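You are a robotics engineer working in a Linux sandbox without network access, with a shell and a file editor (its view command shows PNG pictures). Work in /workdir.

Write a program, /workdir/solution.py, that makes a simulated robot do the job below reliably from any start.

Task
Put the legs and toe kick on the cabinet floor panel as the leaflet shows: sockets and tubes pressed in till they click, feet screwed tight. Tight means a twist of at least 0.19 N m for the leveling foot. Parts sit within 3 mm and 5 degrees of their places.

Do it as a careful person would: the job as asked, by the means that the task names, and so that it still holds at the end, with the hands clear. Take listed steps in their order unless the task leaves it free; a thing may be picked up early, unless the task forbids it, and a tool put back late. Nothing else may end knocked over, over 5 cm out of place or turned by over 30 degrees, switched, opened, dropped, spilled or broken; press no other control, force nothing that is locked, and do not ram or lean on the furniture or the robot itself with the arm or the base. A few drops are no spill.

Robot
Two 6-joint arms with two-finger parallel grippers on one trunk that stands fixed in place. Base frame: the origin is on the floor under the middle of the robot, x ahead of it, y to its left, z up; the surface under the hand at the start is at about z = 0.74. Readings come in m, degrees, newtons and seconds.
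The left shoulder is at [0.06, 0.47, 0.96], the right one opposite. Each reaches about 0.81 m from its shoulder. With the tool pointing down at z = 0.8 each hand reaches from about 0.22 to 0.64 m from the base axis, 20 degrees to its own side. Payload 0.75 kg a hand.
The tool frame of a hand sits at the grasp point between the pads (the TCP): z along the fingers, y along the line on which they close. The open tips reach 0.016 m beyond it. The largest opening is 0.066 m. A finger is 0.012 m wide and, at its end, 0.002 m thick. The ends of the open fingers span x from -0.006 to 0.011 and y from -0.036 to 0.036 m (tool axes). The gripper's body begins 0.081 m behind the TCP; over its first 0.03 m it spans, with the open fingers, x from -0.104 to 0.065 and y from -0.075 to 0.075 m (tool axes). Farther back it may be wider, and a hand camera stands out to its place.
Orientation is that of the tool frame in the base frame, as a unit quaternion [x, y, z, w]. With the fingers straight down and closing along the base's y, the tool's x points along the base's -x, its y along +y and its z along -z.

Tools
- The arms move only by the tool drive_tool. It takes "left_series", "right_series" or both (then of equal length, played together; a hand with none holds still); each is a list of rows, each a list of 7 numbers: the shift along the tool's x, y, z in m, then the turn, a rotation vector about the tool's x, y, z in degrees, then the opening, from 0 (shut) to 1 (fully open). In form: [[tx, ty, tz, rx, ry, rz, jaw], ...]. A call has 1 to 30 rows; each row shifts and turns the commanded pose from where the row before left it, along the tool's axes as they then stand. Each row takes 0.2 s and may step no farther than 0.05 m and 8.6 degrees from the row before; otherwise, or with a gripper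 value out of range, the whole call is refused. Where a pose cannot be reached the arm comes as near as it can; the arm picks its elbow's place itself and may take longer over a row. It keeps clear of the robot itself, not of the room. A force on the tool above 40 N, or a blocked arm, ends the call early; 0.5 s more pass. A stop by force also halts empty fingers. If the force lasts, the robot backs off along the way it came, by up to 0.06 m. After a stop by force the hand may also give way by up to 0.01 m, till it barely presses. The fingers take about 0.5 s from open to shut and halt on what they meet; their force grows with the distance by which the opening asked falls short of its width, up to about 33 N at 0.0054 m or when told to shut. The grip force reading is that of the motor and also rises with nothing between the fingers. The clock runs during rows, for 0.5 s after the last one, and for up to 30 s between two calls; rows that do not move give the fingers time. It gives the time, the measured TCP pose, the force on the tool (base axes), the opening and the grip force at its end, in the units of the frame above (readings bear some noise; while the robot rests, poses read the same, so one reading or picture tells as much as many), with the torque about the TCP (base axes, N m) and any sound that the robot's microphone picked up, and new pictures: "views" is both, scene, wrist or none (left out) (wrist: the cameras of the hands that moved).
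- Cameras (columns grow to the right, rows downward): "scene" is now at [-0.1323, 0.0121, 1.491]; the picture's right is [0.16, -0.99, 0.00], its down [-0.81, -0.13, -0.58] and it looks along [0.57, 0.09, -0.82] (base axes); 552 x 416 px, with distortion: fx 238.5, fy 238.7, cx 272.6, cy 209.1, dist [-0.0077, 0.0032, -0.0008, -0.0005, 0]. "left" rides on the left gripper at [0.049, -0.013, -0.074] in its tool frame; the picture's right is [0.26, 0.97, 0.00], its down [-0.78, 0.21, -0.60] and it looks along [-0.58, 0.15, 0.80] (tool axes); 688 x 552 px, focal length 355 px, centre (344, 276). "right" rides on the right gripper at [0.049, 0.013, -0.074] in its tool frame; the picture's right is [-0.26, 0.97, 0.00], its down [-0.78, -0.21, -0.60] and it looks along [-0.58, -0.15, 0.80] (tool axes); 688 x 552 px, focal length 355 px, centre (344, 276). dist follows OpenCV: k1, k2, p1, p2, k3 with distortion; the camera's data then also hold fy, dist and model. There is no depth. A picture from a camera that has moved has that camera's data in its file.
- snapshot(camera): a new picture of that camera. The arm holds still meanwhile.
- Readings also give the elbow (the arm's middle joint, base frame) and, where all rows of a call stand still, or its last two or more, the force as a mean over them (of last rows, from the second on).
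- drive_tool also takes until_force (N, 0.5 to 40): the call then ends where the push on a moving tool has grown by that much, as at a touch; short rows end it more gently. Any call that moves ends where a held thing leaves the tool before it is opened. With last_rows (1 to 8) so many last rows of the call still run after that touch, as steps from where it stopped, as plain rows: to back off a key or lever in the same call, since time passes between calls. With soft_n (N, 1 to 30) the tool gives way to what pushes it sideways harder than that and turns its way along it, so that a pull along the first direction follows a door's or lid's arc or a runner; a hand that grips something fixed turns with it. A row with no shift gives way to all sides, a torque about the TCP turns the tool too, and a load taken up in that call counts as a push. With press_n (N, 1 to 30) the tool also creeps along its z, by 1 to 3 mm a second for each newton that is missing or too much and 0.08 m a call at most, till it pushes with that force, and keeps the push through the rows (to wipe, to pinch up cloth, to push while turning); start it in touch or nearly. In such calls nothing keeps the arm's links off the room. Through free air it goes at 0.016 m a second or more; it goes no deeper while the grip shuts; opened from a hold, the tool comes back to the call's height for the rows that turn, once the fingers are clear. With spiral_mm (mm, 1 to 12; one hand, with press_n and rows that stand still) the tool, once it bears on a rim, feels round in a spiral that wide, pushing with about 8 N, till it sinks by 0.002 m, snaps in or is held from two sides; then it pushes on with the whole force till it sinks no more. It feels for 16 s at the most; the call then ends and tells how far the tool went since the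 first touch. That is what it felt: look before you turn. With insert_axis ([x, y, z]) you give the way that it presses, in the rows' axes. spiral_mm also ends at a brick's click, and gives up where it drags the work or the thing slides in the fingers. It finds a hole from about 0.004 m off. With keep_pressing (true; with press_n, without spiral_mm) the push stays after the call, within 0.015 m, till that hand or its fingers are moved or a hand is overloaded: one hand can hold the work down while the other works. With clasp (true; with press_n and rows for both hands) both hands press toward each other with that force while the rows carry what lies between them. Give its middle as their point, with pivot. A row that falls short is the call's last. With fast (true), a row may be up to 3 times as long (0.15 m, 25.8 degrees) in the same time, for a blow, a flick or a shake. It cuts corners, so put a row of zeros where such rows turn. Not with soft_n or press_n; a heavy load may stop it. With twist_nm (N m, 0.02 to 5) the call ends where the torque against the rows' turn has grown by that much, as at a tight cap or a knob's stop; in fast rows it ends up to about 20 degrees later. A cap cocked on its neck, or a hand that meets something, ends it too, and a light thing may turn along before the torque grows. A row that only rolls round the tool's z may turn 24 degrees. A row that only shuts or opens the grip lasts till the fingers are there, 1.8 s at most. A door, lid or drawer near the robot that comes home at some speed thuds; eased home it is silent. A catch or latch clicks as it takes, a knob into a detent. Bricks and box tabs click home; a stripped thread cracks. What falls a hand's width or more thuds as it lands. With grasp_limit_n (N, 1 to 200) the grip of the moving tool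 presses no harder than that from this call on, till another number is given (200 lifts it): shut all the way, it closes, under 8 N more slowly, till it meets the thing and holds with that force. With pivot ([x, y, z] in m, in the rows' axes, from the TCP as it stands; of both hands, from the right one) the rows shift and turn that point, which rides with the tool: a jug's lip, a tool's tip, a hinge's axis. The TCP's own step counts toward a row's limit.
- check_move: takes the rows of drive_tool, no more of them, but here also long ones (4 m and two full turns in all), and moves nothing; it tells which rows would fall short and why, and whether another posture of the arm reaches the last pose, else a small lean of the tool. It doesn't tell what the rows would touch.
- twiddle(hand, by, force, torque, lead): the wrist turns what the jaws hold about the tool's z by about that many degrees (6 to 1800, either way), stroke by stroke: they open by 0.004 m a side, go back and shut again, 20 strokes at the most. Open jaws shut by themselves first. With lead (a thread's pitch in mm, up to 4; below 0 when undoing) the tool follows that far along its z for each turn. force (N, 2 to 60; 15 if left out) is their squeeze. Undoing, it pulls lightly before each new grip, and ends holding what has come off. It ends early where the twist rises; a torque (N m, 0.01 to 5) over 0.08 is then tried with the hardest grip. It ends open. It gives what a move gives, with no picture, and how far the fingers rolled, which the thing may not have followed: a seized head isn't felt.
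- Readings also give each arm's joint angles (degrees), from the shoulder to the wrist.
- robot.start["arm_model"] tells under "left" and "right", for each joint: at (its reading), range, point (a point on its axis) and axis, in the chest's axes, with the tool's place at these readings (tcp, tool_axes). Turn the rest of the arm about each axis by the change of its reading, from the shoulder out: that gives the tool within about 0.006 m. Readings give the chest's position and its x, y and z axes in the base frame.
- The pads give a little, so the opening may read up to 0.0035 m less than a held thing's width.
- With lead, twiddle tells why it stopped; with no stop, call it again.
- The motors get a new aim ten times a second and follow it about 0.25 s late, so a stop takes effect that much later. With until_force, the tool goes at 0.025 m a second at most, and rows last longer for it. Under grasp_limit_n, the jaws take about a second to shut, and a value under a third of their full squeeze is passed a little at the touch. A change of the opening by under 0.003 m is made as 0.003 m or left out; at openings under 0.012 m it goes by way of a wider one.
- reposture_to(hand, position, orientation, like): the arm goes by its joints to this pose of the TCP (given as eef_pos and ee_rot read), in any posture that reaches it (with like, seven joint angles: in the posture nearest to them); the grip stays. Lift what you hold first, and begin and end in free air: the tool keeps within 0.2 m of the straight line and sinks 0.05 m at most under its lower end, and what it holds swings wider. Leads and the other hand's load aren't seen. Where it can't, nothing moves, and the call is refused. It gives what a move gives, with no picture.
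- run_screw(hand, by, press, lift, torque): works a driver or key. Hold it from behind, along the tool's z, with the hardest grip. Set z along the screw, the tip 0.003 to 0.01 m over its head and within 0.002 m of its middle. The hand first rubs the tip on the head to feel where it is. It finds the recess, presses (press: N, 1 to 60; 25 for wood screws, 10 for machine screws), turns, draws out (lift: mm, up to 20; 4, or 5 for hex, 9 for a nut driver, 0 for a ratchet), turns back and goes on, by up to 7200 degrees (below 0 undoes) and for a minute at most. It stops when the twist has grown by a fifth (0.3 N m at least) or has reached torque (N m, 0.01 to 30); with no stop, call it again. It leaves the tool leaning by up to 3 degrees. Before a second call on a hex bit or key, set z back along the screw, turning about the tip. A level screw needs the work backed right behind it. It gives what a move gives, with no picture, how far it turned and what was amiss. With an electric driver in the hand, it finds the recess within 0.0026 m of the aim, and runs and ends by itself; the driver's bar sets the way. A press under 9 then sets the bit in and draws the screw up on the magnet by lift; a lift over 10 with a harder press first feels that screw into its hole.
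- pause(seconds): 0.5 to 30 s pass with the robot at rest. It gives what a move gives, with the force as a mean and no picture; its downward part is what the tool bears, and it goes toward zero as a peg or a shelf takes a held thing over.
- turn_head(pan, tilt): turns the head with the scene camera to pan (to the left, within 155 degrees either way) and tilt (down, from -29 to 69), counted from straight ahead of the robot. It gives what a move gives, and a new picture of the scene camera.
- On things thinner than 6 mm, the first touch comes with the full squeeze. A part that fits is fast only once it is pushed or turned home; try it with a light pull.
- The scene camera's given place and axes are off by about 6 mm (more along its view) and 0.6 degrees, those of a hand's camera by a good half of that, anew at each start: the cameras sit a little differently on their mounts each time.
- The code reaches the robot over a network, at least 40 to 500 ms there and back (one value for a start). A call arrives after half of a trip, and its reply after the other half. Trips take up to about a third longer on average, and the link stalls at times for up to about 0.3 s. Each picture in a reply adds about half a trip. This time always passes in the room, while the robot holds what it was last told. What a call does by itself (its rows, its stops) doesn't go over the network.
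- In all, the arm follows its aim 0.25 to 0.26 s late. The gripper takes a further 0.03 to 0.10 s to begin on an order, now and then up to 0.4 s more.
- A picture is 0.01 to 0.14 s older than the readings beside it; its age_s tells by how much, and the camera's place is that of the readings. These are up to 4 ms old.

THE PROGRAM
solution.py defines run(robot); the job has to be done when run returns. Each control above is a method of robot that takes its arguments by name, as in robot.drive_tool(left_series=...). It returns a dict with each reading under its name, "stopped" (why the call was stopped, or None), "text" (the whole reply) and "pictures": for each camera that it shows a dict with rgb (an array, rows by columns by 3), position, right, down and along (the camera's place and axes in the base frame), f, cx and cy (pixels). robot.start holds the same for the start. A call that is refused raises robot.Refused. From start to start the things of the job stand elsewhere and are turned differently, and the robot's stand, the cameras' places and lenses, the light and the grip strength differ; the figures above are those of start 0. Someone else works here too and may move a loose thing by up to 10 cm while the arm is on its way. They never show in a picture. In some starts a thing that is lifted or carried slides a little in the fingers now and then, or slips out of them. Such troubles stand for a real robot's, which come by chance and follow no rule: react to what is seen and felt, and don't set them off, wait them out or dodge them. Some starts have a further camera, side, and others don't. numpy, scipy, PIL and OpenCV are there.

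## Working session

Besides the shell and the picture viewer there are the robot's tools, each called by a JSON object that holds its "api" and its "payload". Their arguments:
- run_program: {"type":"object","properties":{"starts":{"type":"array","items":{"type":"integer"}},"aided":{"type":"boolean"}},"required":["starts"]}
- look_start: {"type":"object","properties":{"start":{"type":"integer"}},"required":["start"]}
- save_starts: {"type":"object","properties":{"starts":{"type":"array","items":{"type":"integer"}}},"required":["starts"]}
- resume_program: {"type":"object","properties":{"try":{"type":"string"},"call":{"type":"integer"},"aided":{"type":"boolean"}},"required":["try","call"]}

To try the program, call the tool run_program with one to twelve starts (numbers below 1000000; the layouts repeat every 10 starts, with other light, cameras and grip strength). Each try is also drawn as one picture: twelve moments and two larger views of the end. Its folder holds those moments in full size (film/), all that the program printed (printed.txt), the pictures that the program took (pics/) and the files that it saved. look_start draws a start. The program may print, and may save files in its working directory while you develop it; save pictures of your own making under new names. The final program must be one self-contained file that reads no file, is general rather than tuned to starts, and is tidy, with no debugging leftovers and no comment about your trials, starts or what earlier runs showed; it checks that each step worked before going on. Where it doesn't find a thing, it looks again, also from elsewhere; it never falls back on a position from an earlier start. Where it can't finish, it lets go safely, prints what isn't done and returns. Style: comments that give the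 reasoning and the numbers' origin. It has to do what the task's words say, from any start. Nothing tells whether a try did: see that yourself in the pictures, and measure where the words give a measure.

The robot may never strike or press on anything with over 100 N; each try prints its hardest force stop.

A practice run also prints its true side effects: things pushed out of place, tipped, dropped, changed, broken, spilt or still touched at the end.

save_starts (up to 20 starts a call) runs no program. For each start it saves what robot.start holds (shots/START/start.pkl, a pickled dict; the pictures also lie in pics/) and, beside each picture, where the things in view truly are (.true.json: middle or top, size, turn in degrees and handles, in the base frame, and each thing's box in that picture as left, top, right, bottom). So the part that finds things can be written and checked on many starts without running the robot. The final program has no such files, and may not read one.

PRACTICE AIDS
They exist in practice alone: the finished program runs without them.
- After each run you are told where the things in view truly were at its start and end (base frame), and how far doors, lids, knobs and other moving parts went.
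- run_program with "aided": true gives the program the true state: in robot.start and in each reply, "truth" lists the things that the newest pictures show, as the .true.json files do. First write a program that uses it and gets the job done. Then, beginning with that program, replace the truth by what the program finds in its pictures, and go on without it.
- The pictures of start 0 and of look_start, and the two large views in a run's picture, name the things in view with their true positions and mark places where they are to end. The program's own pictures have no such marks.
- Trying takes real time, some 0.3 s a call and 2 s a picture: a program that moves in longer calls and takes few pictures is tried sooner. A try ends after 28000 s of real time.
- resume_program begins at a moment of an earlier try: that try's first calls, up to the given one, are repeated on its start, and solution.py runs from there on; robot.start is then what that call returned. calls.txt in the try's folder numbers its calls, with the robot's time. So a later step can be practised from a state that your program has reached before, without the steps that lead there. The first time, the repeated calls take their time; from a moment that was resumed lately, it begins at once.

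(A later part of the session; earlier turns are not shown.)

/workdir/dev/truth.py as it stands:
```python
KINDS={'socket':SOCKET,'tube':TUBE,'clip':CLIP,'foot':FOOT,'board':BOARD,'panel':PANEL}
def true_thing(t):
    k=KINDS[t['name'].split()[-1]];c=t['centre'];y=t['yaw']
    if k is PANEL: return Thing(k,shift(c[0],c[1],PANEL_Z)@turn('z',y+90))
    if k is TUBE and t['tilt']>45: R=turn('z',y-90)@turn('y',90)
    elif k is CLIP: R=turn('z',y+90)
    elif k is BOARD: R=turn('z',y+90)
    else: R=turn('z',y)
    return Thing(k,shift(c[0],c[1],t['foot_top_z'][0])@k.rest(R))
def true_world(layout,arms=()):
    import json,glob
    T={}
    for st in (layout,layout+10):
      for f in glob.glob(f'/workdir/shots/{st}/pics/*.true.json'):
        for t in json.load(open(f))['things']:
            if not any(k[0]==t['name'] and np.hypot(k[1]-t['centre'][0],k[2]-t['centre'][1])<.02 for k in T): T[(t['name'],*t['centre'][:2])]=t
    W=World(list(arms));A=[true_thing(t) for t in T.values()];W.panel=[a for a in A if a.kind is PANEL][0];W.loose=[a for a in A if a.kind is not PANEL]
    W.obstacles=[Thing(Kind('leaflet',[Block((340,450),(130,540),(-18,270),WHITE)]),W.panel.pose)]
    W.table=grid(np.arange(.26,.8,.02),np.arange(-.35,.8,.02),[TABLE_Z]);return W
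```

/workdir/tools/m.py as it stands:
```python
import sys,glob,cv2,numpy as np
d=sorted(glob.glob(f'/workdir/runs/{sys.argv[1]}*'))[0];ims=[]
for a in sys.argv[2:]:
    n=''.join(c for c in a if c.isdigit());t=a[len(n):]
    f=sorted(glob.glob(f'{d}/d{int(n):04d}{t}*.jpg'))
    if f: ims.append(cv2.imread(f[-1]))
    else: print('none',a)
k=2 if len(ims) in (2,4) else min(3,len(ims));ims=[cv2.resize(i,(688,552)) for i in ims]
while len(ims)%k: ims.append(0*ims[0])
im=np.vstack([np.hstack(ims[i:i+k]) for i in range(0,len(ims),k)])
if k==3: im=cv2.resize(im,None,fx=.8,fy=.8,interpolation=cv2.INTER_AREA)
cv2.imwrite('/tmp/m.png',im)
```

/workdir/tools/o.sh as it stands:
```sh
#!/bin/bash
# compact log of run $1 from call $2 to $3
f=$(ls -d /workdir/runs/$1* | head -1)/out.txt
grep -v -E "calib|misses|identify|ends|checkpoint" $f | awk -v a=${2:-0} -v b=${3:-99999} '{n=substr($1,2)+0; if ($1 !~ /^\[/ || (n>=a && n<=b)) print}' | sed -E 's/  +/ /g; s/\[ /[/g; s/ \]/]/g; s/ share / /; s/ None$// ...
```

View /tmp/m.png

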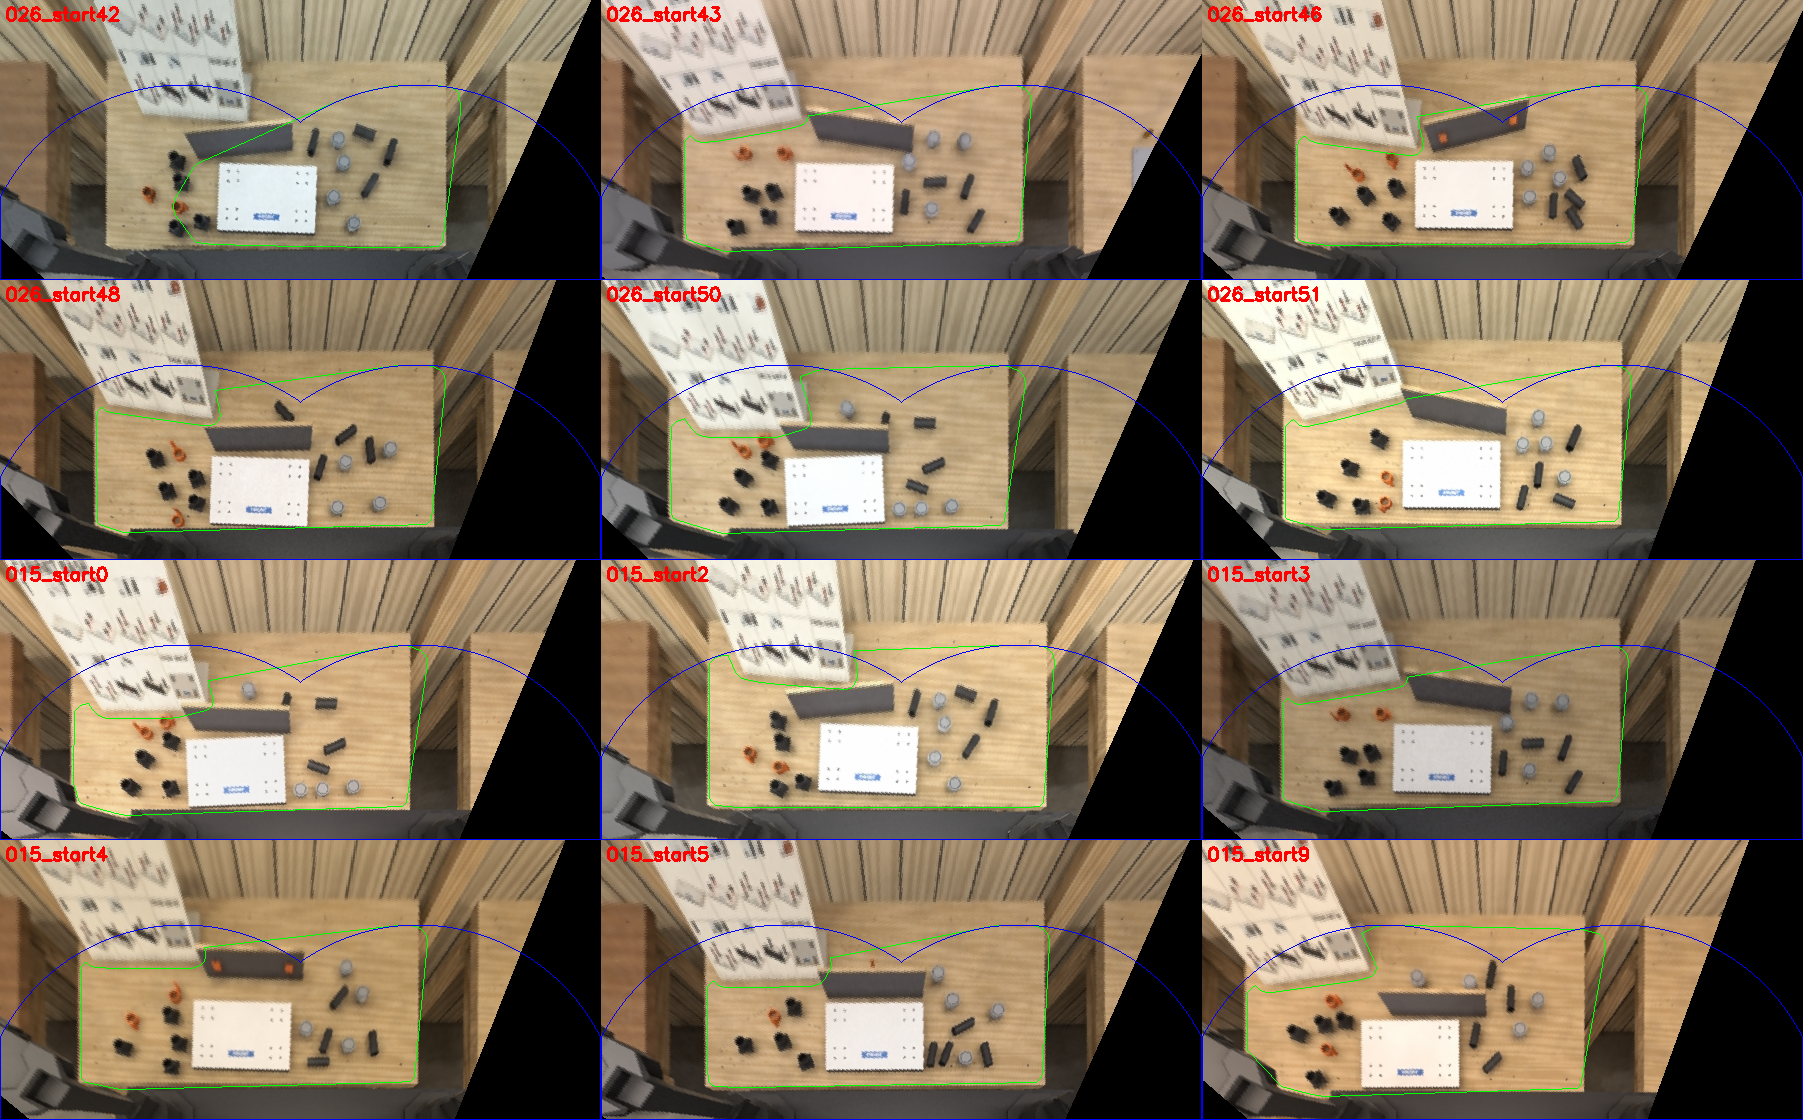

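```bash
cd /workdir && for s in 44 45 48; do echo "== $s"; grep -n TROUBLE runs/025_start$s/out.txt | cut -c1-120; done; tools/o.sh 025_start44 385 470 | grep -v -E "wiggle|over|true" | cut -c1-130 | head -50
```

```text
== 44
292:[357 701s] TROUBLE dropped
348:[439 838s] TROUBLE the foot can't be made out
645:[940 1646s] TROUBLE dropped
== 45
186:[209 484s] TROUBLE the tube is not where it was
216:[243 553s] TROUBLE the tube is not where it was
== 48
164:[192 435s] TROUBLE the board is not where it was
341:[421 939s] TROUBLE row 4 (row 4: the arm would meet the robot's body; short by 0.004 m and 7.0 degrees)
342:[429 954s] TROUBLE there is no room to set the clip down
[388 754s] seat 0.83 n 496 [-0.2 0.2 -0.7 0.1 -0.1 0.]
[388 754s] part clip 0.82 n 140 [-0.5 0.6 0.7 -0.1 -0.5 -0.4]
[388 754s] off [-0.4 0.6 1.9 0.5 0. -0.4]
[388 754s] DONE the clip at the front left
[388 754s] == the foot at the rear right left 1.3 True 0.0 tilts 20.0 20.0
[390 759s] take foot 0.81 n 244 [-0.5 0.4 0.9 0. -0. -0.]
[393 764s] at grasp [0.2 0.3 1.5 0.2 -0.2 -0.1] [-1.4 2.3 1.2]
[394 765s] gripped 0.0504 [-2.4 3.8 2.7]
[396 767s] held foot 0.84 n 351 [0. -0.1 -0.8 0.2 -0. 0.]
[398 770s] held foot 0.90 n 389 [0.1 0. -0.1 -0. -0. -0.]
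[398 770s] seat 0.87 n 163 [-0.1 -0.8 0.4 0.3 -0.2 -0.]
[408 784s] seat 0.78 n 139 [-0.1 0.6 0.5 0. -0. 0.1]
[408 784s] part foot 0.86 n 261 [-2.4 0.4 0.1 -0.2 -0.9 -0.]
[408 784s] off [-2.1 0.4 12. 1. 0. 0.]
[408 784s] screw left 33
[410 788s] seat 0.85 n 692 [0.2 -0.2 0.2 -0. -0. -0.1]
[410 788s] part foot 0.87 n 298 [0.6 -0.7 0.6 -0.3 -0.1 0.]
[416 799s] descend [-0.7 0.8 -3.9 0. 0. 0.] [8. -7.3 0.5]
[421 807s] descend [-1.9 1.8 -4.8 0. 0. 0.] [-4.6 4.2 -1.9]
[425 814s] descend [0.3 -0.2 0.3 0. 0. 0.] [-6.8 6. -1.5]
[428 820s] stroke 12.6 5 32 33 0.11 [1.1 0.1 1.6] [0.8 1.2 -1.7] 12.6
[432 826s] seat 0.87 n 589 [-0.3 -0.2 0.3 -0. -0. -0.]
[432 826s] part foot 0.86 n 430 [0.1 0.2 -2.4 -0. 0. 0.]
[435 833s] stroke 10.1 5 15 33 0.05 [-5.1 4.8 -4.4] [-3.8 -3.9 -5.3] 10.1
[439 838s] seat 0.71 n 431 [-34.1 4.9 -0.1 0.1 -0. -5.8]
[439 838s] part foot 0.09 n 21 [12.1 -16.8 -56. 1.6 0.3 0.5]
[439 838s] TROUBLE the foot can't be made out
[444 850s] panel [(68, 0.54), (239, 0.84)]
[444 850s] board 62 0.99 True
[445 850s] tipped [] missing []
[447 856s] seat 0.71 n 285 [-0.5 2.6 -0.2 -0.1 -0.1 0.1]
[447 856s] part foot 0.86 n 196 [-3.9 -13.1 5.1 8. -1.6 -0.4]
[447 856s] off [-4.9 -10.9 15.4 8. 0. 0.]
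[449 860s] seat 0.72 n 108 [-0.7 -1.4 -0.6 0. -0. -0.6]
[449 860s] part foot 0.89 n 257 [0.6 1. 0.4 -0. 0.2 0.]
[460 879s] seat 0.87 n 120 [0.3 1.3 -0.1 0. -0. 0.5]
[460 879s] part foot 0.90 n 267 [-0.7 -2.8 2. 1.6 0.2 -0.]
[466 888s] descend [-0.1 1.5 0.7 0. 0. 0.] [-2.8 1.3 -1.5]
```

```bash
cd /workdir && sed -n '428,441p' runs/025_start44/calls.txt | cut -c1-250; tools/o.sh 025_start44 426 447 | grep true | cut -c1-200; python3 tools/m.py 025_start44 432part 439part
```

```text
428 820.4 s drive_tool
429 821.5 s drive_tool
430 822.6 s drive_tool
431 825.6 s drive_tool
432 825.8 s snapshot
433 828.6 s drive_tool
434 829.9 s drive_tool
435 833.0 s drive_tool
436 834.2 s drive_tool
437 835.9 s drive_tool
438 837.8 s drive_tool
439 837.9 s snapshot
440 840.6 s drive_tool
441 842.2 s drive_tool
[432 826s] true sock t1 [0.747, 0.787] foot [0.493, 0.087, 0.856] y-134 
[444 850s] true sock t8 [0.748, 0.797] foot [0.454, 0.081, 0.86] y-167 
[445 850s] true sock t8 [0.748, 0.797] foot [0.454, 0.081, 0.86] y-167 
[447 856s] true sock t8 [0.748, 0.797] foot [0.454, 0.081, 0.86] y-167 
```

View /tmp/m.png

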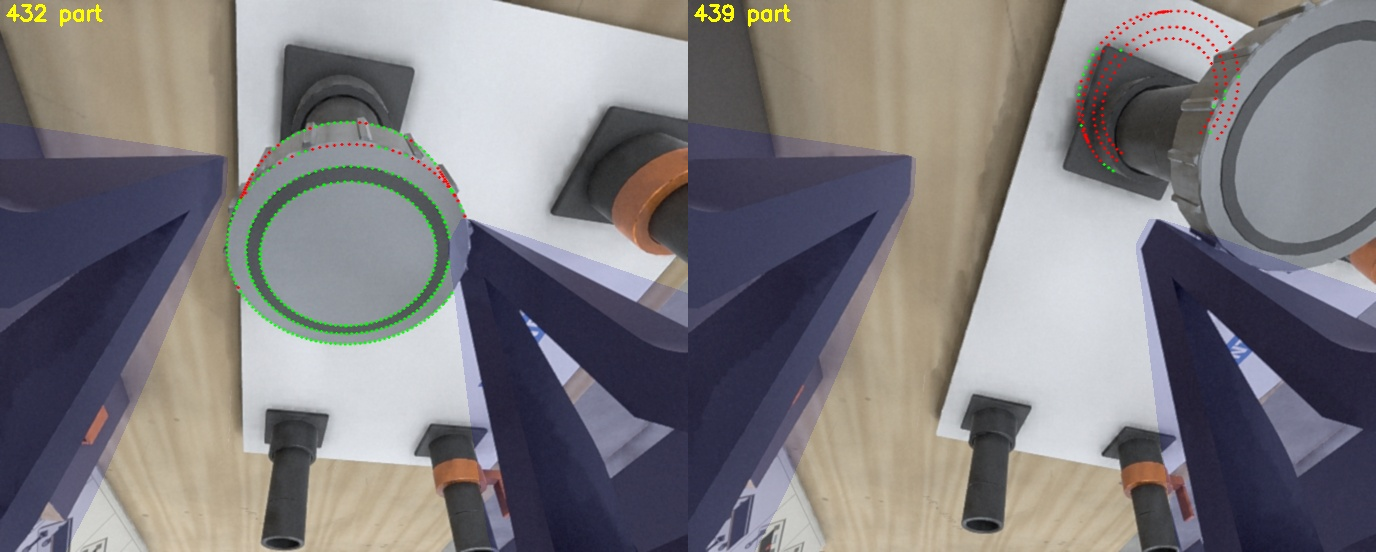

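```bash
cd /workdir; ls; wc -l src/*.py; cat tools/dev.sh; ls runs | tail -30
```

```text
__pycache__
dev
pics
runs
shots
solution.py
src
start0
tools
v
   203 src/10_geometry.py
   140 src/20_shapes.py
    26 src/25_parts.py
   222 src/30_vision.py
   244 src/40_arm.py
   142 src/50_world.py
   223 src/60_find.py
   296 src/70_plan.py
   177 src/75_rig.py
   192 src/80_hand.py
   556 src/85_job.py
     6 src/90_run.py
  2427 total
#!/bin/bash
# full program with the dev wrapper; optional: RUN CALL to resume (a fresh start runs in full), and seats to stop at
cd /workdir; cat src/[0-9]*.py dev/truth.py > solution.py
if [ -n "$2" ]; then cat >> solution.py <<EOF
_fresh=run
def run(robot):
    if robot.start['time']<1: return _fresh(robot)
    J=resumed(robot,'$1',$2);J.errors=(Trouble,robot.Refused);stop_at(${3:-15});J.work();J.leave()
EOF
elif [ -n "$1" ]; then echo "SEATS=SEATS[:$1]" >> solution.py; fi
cat dev/wrap.py dev/faults.py >> solution.py; python3 -m py_compile solution.py
023_start26
023_start27
023_start28
023_start29
024_start30
024_start31
024_start32
024_start33
024_start34
024_start35
024_start36
024_start37
024_start38
024_start39
025_start40
025_start41
025_start42
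025_start43
025_start44
025_start45
025_start46
025_start47
025_start48
025_start49
026_start42
026_start43
026_start46
026_start48
026_start50
026_start51
```

```bash
cd /workdir; cat src/60_find.py
```

```text
# ---------------------------------------------------------------------------
# Finding things: colour tells where to look, edges tell what is there
# ---------------------------------------------------------------------------

# The table seen from above, and the part of it that a hand can get to.
CELL = 0.004
MAP = grid(np.arange(300) * CELL + 0.1, span(1.2, CELL), [TABLE_Z]).reshape(300, -1, 3)
IN_REACH = np.hypot(MAP[..., 0] - 0.06, np.abs(MAP[..., 1]) - 0.47) < 0.82
AHEAD = IN_REACH & (MAP[..., 0] > 0.25) & (np.abs(MAP[..., 1]) < 0.6)
PART_HEIGHT = 0.018     # of a loose part's middle, roughly


def from_above(view, height):
    """The colour that the view has over each cell of the map at this height; NaN where it has none."""
    pixels = view.project(MAP + height * UP)
    return np.where(view.shows(pixels)[..., None], lookup(view.rgb, pixels), np.nan)


def tints(colours, table):
    """Masks of the cells that are plain wood, not wood at all, and white.

    Colours count relative to the table's, which cancels the light and the camera's cast."""
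    sample = colours[table & ~np.isnan(colours[..., 0])]
    red, green, blue = np.moveaxis(colours / (np.median(sample, 0) if len(sample) else np.nan), -1, 0)
    # For the same red, grey has about 1.6 times the blue of this wood, and orange 0.6 times the green.
    grey, orange = blue > 1.22 * red, green < 0.8 * red
    return ~grey & ~orange & (red > 0.7), grey | orange | (red < 0.4), grey & (blue > 1.3)


def disc(radius):
    return (np.hypot(*np.meshgrid(span(radius, CELL), span(radius, CELL))) <= radius).astype(np.uint8)


def grown(mask, radius):
    """Wider by this radius, or narrower if it is below zero."""
    return (cv2.dilate if radius > 0 else cv2.erode)(mask.astype(np.uint8), disc(abs(radius))) > 0


def patches(mask, least):
    """The connected patches of more than `least` square metres, without their holes, largest first."""
    labels, _ = ndimage.label(ndimage.binary_fill_holes(mask))
    areas = np.bincount(labels[labels > 0], minlength=1) * CELL ** 2
    return [labels == label for label in np.argsort(-areas) if areas[label] > least]


def hull(mask):
    corners = cv2.convexHull(np.argwhere(mask)[:, ::-1].astype(np.int32))
    return cv2.fillConvexPoly(np.zeros(mask.shape, np.uint8), corners, 1) > 0


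def rectangle(patch):
    """The least rectangle round a patch: a frame with y along its length, and its width and length."""
    centre, size, yaw = cv2.minAreaRect(MAP[patch][:, :2].astype(np.float32))
    return shift(*centre, TABLE_Z) @ turn("z", yaw + 90 * (size[0] > size[1])), np.sort(size)


def steps(half, step, yaws=(0,)):
    """Level shifts and turns, as steps of a frame."""
    x, y, yaw = grid(span(half, step), span(half, step), yaws).T
    return np.stack([x, y, 0 * x, 0 * x, 0 * x, yaw], 1)


def level(pose, z):
    return shift(*pose[:2, 3], z) @ turn("z", heading(pose[:3, 0]))


def find_panel(view, fitted):
    """The panel's pose as the view has it, or None. Its label and holes tell front from back."""
    for patch in patches(tints(from_above(view, PANEL_Z - TABLE_Z), AHEAD)[2], 0.04):
        frame, size = rectangle(patch)
        if norm(size - (0.26, 0.38)) < 0.05:
            poses = level(frame, PANEL_Z) @ turn("z", np.array([0, 180]))
            fits = [search([view], [Thing(PANEL, pose), *(part.moved(pose) for part in fitted)], [], pose,
                           [0.02, 0.02, 0.006, 0.6, 0.6, 3], steps(0.02, 0.004, span(4, 2)), blur=1.5) for pose in poses]
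            best = np.argmax([result.merit for result in fits])
            trace("panel", [(round(f.merit), round(float(f.share), 2)) for f in fits])
            if fits[best].share > 0.5:
                return fits[best].move @ poses[best]
    return None


def find_room(view, world):
    """The table top, and a fence of posts at the foot of whatever tall white thing stands on it: the leaflet."""
    wood, _, white = tints(from_above(view, 0), AHEAD)
    panel = world.inset(MAP) > -0.04
    # Gaps of a part's size are bridged; narrow wood, such as the table's legs, is left out.
    core = patches(grown(grown(wood & IN_REACH | panel, 0.032), -0.1), 0)[0]
    world.top = grown(hull(grown(core, 0.08) & wood), -0.012)
    world.obstacles = []
    for patch in patches(white & ~panel, 0.02):
        world.top &= ~grown(hull(patch), 0.028)
        rays = (MAP[patch] - view.eye)[:, :2]
        sectors = np.round(heading(rays) / 2)
        feet = [min(rays[sectors == sector], key=norm) for sector in np.unique(sectors)]
        posts = [Ring(80, (0, 300), WHITE, centre=(view.eye[:2] + foot + 0.04 * unit(foot)) / MM) for foot in feet]
        world.obstacles.append(Thing(Kind("leaflet", posts), shift(z=TABLE_Z)))


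def covers(mask, points):
    """Whether points lie over a mask of the map."""
    return lookup(mask, np.round((points - MAP[0, 0])[..., [1, 0]] / CELL))


def find_board(view, world):
    """The board, standing on its edge, or None. Its pockets tell which way it faces."""
    def guesses():
        """Sets of poses, and how far they may be off."""
        for known in world.lying(BOARD):
            yield [known.pose], 0.02
            yield known.pose @ turn("z", span(36, 18)), 0.11
        # The board's face covers a strip that is wider than any other part.
        _, foreign, white = tints(from_above(view, 0.05), world.top)
        faces = ndimage.binary_fill_holes(grown(foreign & ~white & grown(world.top, 0.04), CELL))
        for half_width in (0.028, 0.02):
            for frame, size in map(rectangle, patches(grown(grown(faces, -half_width), half_width - CELL), 0.012)):
                if size[0] < 0.17 and 0.3 < size[1] < 0.55:
                    yield frame @ turn("z", np.array([0, 180])), 0.06

    best, board = Fit(None, 0, 0, None), None
    for poses, half in guesses():
        for pose in poses:
            seen = search([view], [Thing(BOARD, pose)], world.assembly, pose, [half / 2, half / 2, 0.002, 0.3, 0.3, 6],
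                          steps(half, 0.005, span(9, 1.5)), blur=1.5)
            pose = level(seen.move @ pose, pose[2, 3])
            # The dark strip beyond the table's edge can look much like it.
            on_table = covers(grown(world.top, 0.008), apply(pose, grid([0], span(0.18, 0.03), [0]))).mean() > 0.7
            trace("board", round(seen.merit), round(float(seen.share), 2), on_table)
            if on_table and seen.share > 0.65 and seen.found > 27 and seen.merit > best.merit:
                best, board = seen, Thing(BOARD, pose)
        if best.share > 0.85:
            break
    return board


def oddities(view, world, things):
    """The cells at which the view shows something else than bare table or panel, though none of `things` is there."""
    colours = from_above(view, PART_HEIGHT)
    cells = world.top & ~np.isnan(colours[..., 0])
    _, expected, owner = cast(view.eye, unit(MAP[cells] + PART_HEIGHT * UP - view.eye), things)
    table, panel = np.zeros((2, *cells.shape), bool)
    table[cells], panel[cells] = owner < 0, norm(expected - WHITE) < 5
    # Known things and the picture's blur reach a little beyond their outlines.
    table, panel = (mask & ~grown(cells & ~mask, 0.008) for mask in (table, panel))
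    odd = table & tints(colours, table)[1]
    if panel.any():
        odd |= panel & (colours[..., 2] < 0.8 * np.median(colours[panel, 2]))
    return odd


def spots(odd, least=0.16):
    """The middles of patches that cover this share of a part-sized disc."""
    cover = cv2.filter2D(odd.astype(np.float32), -1, disc(0.024) / disc(0.024).sum())
    cover = cv2.GaussianBlur(cover, (0, 0), 2)
    return list(MAP[(cover > least) & (cover >= cv2.dilate(cover, disc(0.028)))] + PART_HEIGHT * UP)


def identify(view, world, spot, kinds, fallen=()):
    """The part that lies at a spot, or None. Those of the `fallen` kinds may have tipped over."""
    frame, known = shift(*spot[:2], PANEL_Z if world.inset(spot) > 0 else TABLE_Z), world.known()
    moves = frame @ from_step(steps(0.03, 0.002)) @ inv(frame)
    fits = []
    for kind in kinds:
        guesses = []
        for lie in kind.lies(kind in fallen):
            part = Thing(kind, frame @ lie)
            guesses += [(merit, part.moved(move)) for move, merit in zip(*best_moves(view, [part], known, moves, 2.5, 2))]
        fits += [(fit([view], [part], known, shift(*part.middle), [0.005, 0.005, 0.002, 0.5, 0.5, 10], (6, 4, 2, 1.2)), part)
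                 for _, part in sorted(guesses, key=lambda guess: -guess[0])[:8 if kind is TUBE or kind in fallen else 3]]
    seen, part = max(fits, key=lambda pair: pair[0].merit)
    trace("identify", part.kind.name, view, part, seen)
    if seen.share < 0.53 or seen.found < 20:
        return None
    part = part.settled(seen.move, view.eye)
    if part.kind is TUBE:
        check_ends(view, part, known)
    return part


def check_ends(view, tube, others):
    """Weigh what the view tells of a tube's ends. Tells whether they had to be swapped."""
    tube.evidence += open_end_evidence(view, tube, others)
    trace("ends", round(tube.evidence, 1))
    swapped = tube.evidence < 0
    if swapped:
        tube.pose = tube.pose @ shift(z=2 * TUBE.middle[2]) @ turn("x", 180)
    tube.evidence = min(abs(tube.evidence), 2.5)
    return swapped


def open_end_evidence(view, tube, others):
    """Over 1 if the view shows a tube's open end where its pose has it, under -1 if at the other end."""
    def brightness(points):
        """The logarithm of the light at points on the tube; NaN where they are hidden."""
        points = apply(tube.pose, points.reshape(-1, 3))
        pixels = view.project(points)
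        free = cast(view.eye, unit(points - view.eye), others)[0] > norm(points - view.eye)
        light = ndimage.map_coordinates(view.light.mean(2), pixels.T[::-1], order=1, mode="nearest")
        return np.where(view.shows(pixels) & free, np.log(light + 1e-3), np.nan)

    def circles(radii, heights, angles):
        r, z, a = grid(radii, heights, np.radians(angles)).T
        return np.stack([r * np.cos(a), r * np.sin(a), z], 1) * MM

    eye = apply(inv(tube.pose), view.eye[None])[0]
    evidence = 0.0
    # Seen end on, a bore has under a quarter of the rim's light; a closed end is even.
    for height, sign in ((85, 1), (0, -1)):
        if sign * unit(eye - height * MM * UP)[2] > 0.35:
            bore, rim = (brightness(circles(radii, [height], range(0, 360, 15))) for radii in ([3, 6, 9], [14]))
            if np.isfinite(bore).mean() > 0.8 and np.isfinite(rim).mean() > 0.5:
                evidence += sign * np.clip((np.nanmedian(rim) - np.nanpercentile(bore, 25) - 0.7) / 0.25, -2, 3)
    # Seen from the side, a fine seam runs round it 24 mm from the open end.
    heights = np.arange(10, 75, 0.25)
    flank = brightness(circles([15.8], heights, heading(eye) + span(50, 4))).reshape(len(heights), -1)
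    lines = ndimage.gaussian_filter1d(flank, 1.5, axis=0) - ndimage.gaussian_filter1d(flank, 4, axis=0)
    counts = np.isfinite(lines).sum(1)
    profile = np.abs(np.nansum(lines, 1)) / np.sqrt(np.maximum(counts, 1))
    if (counts > 5).mean() > 0.25:
        here, there = (profile[np.abs(heights - height) < 3].max() / np.percentile(profile[counts > 5], 75) for height in (61, 24))
        evidence += np.clip((max(here, 3) - max(there, 3)) / 2, -3, 3)
    return evidence
```

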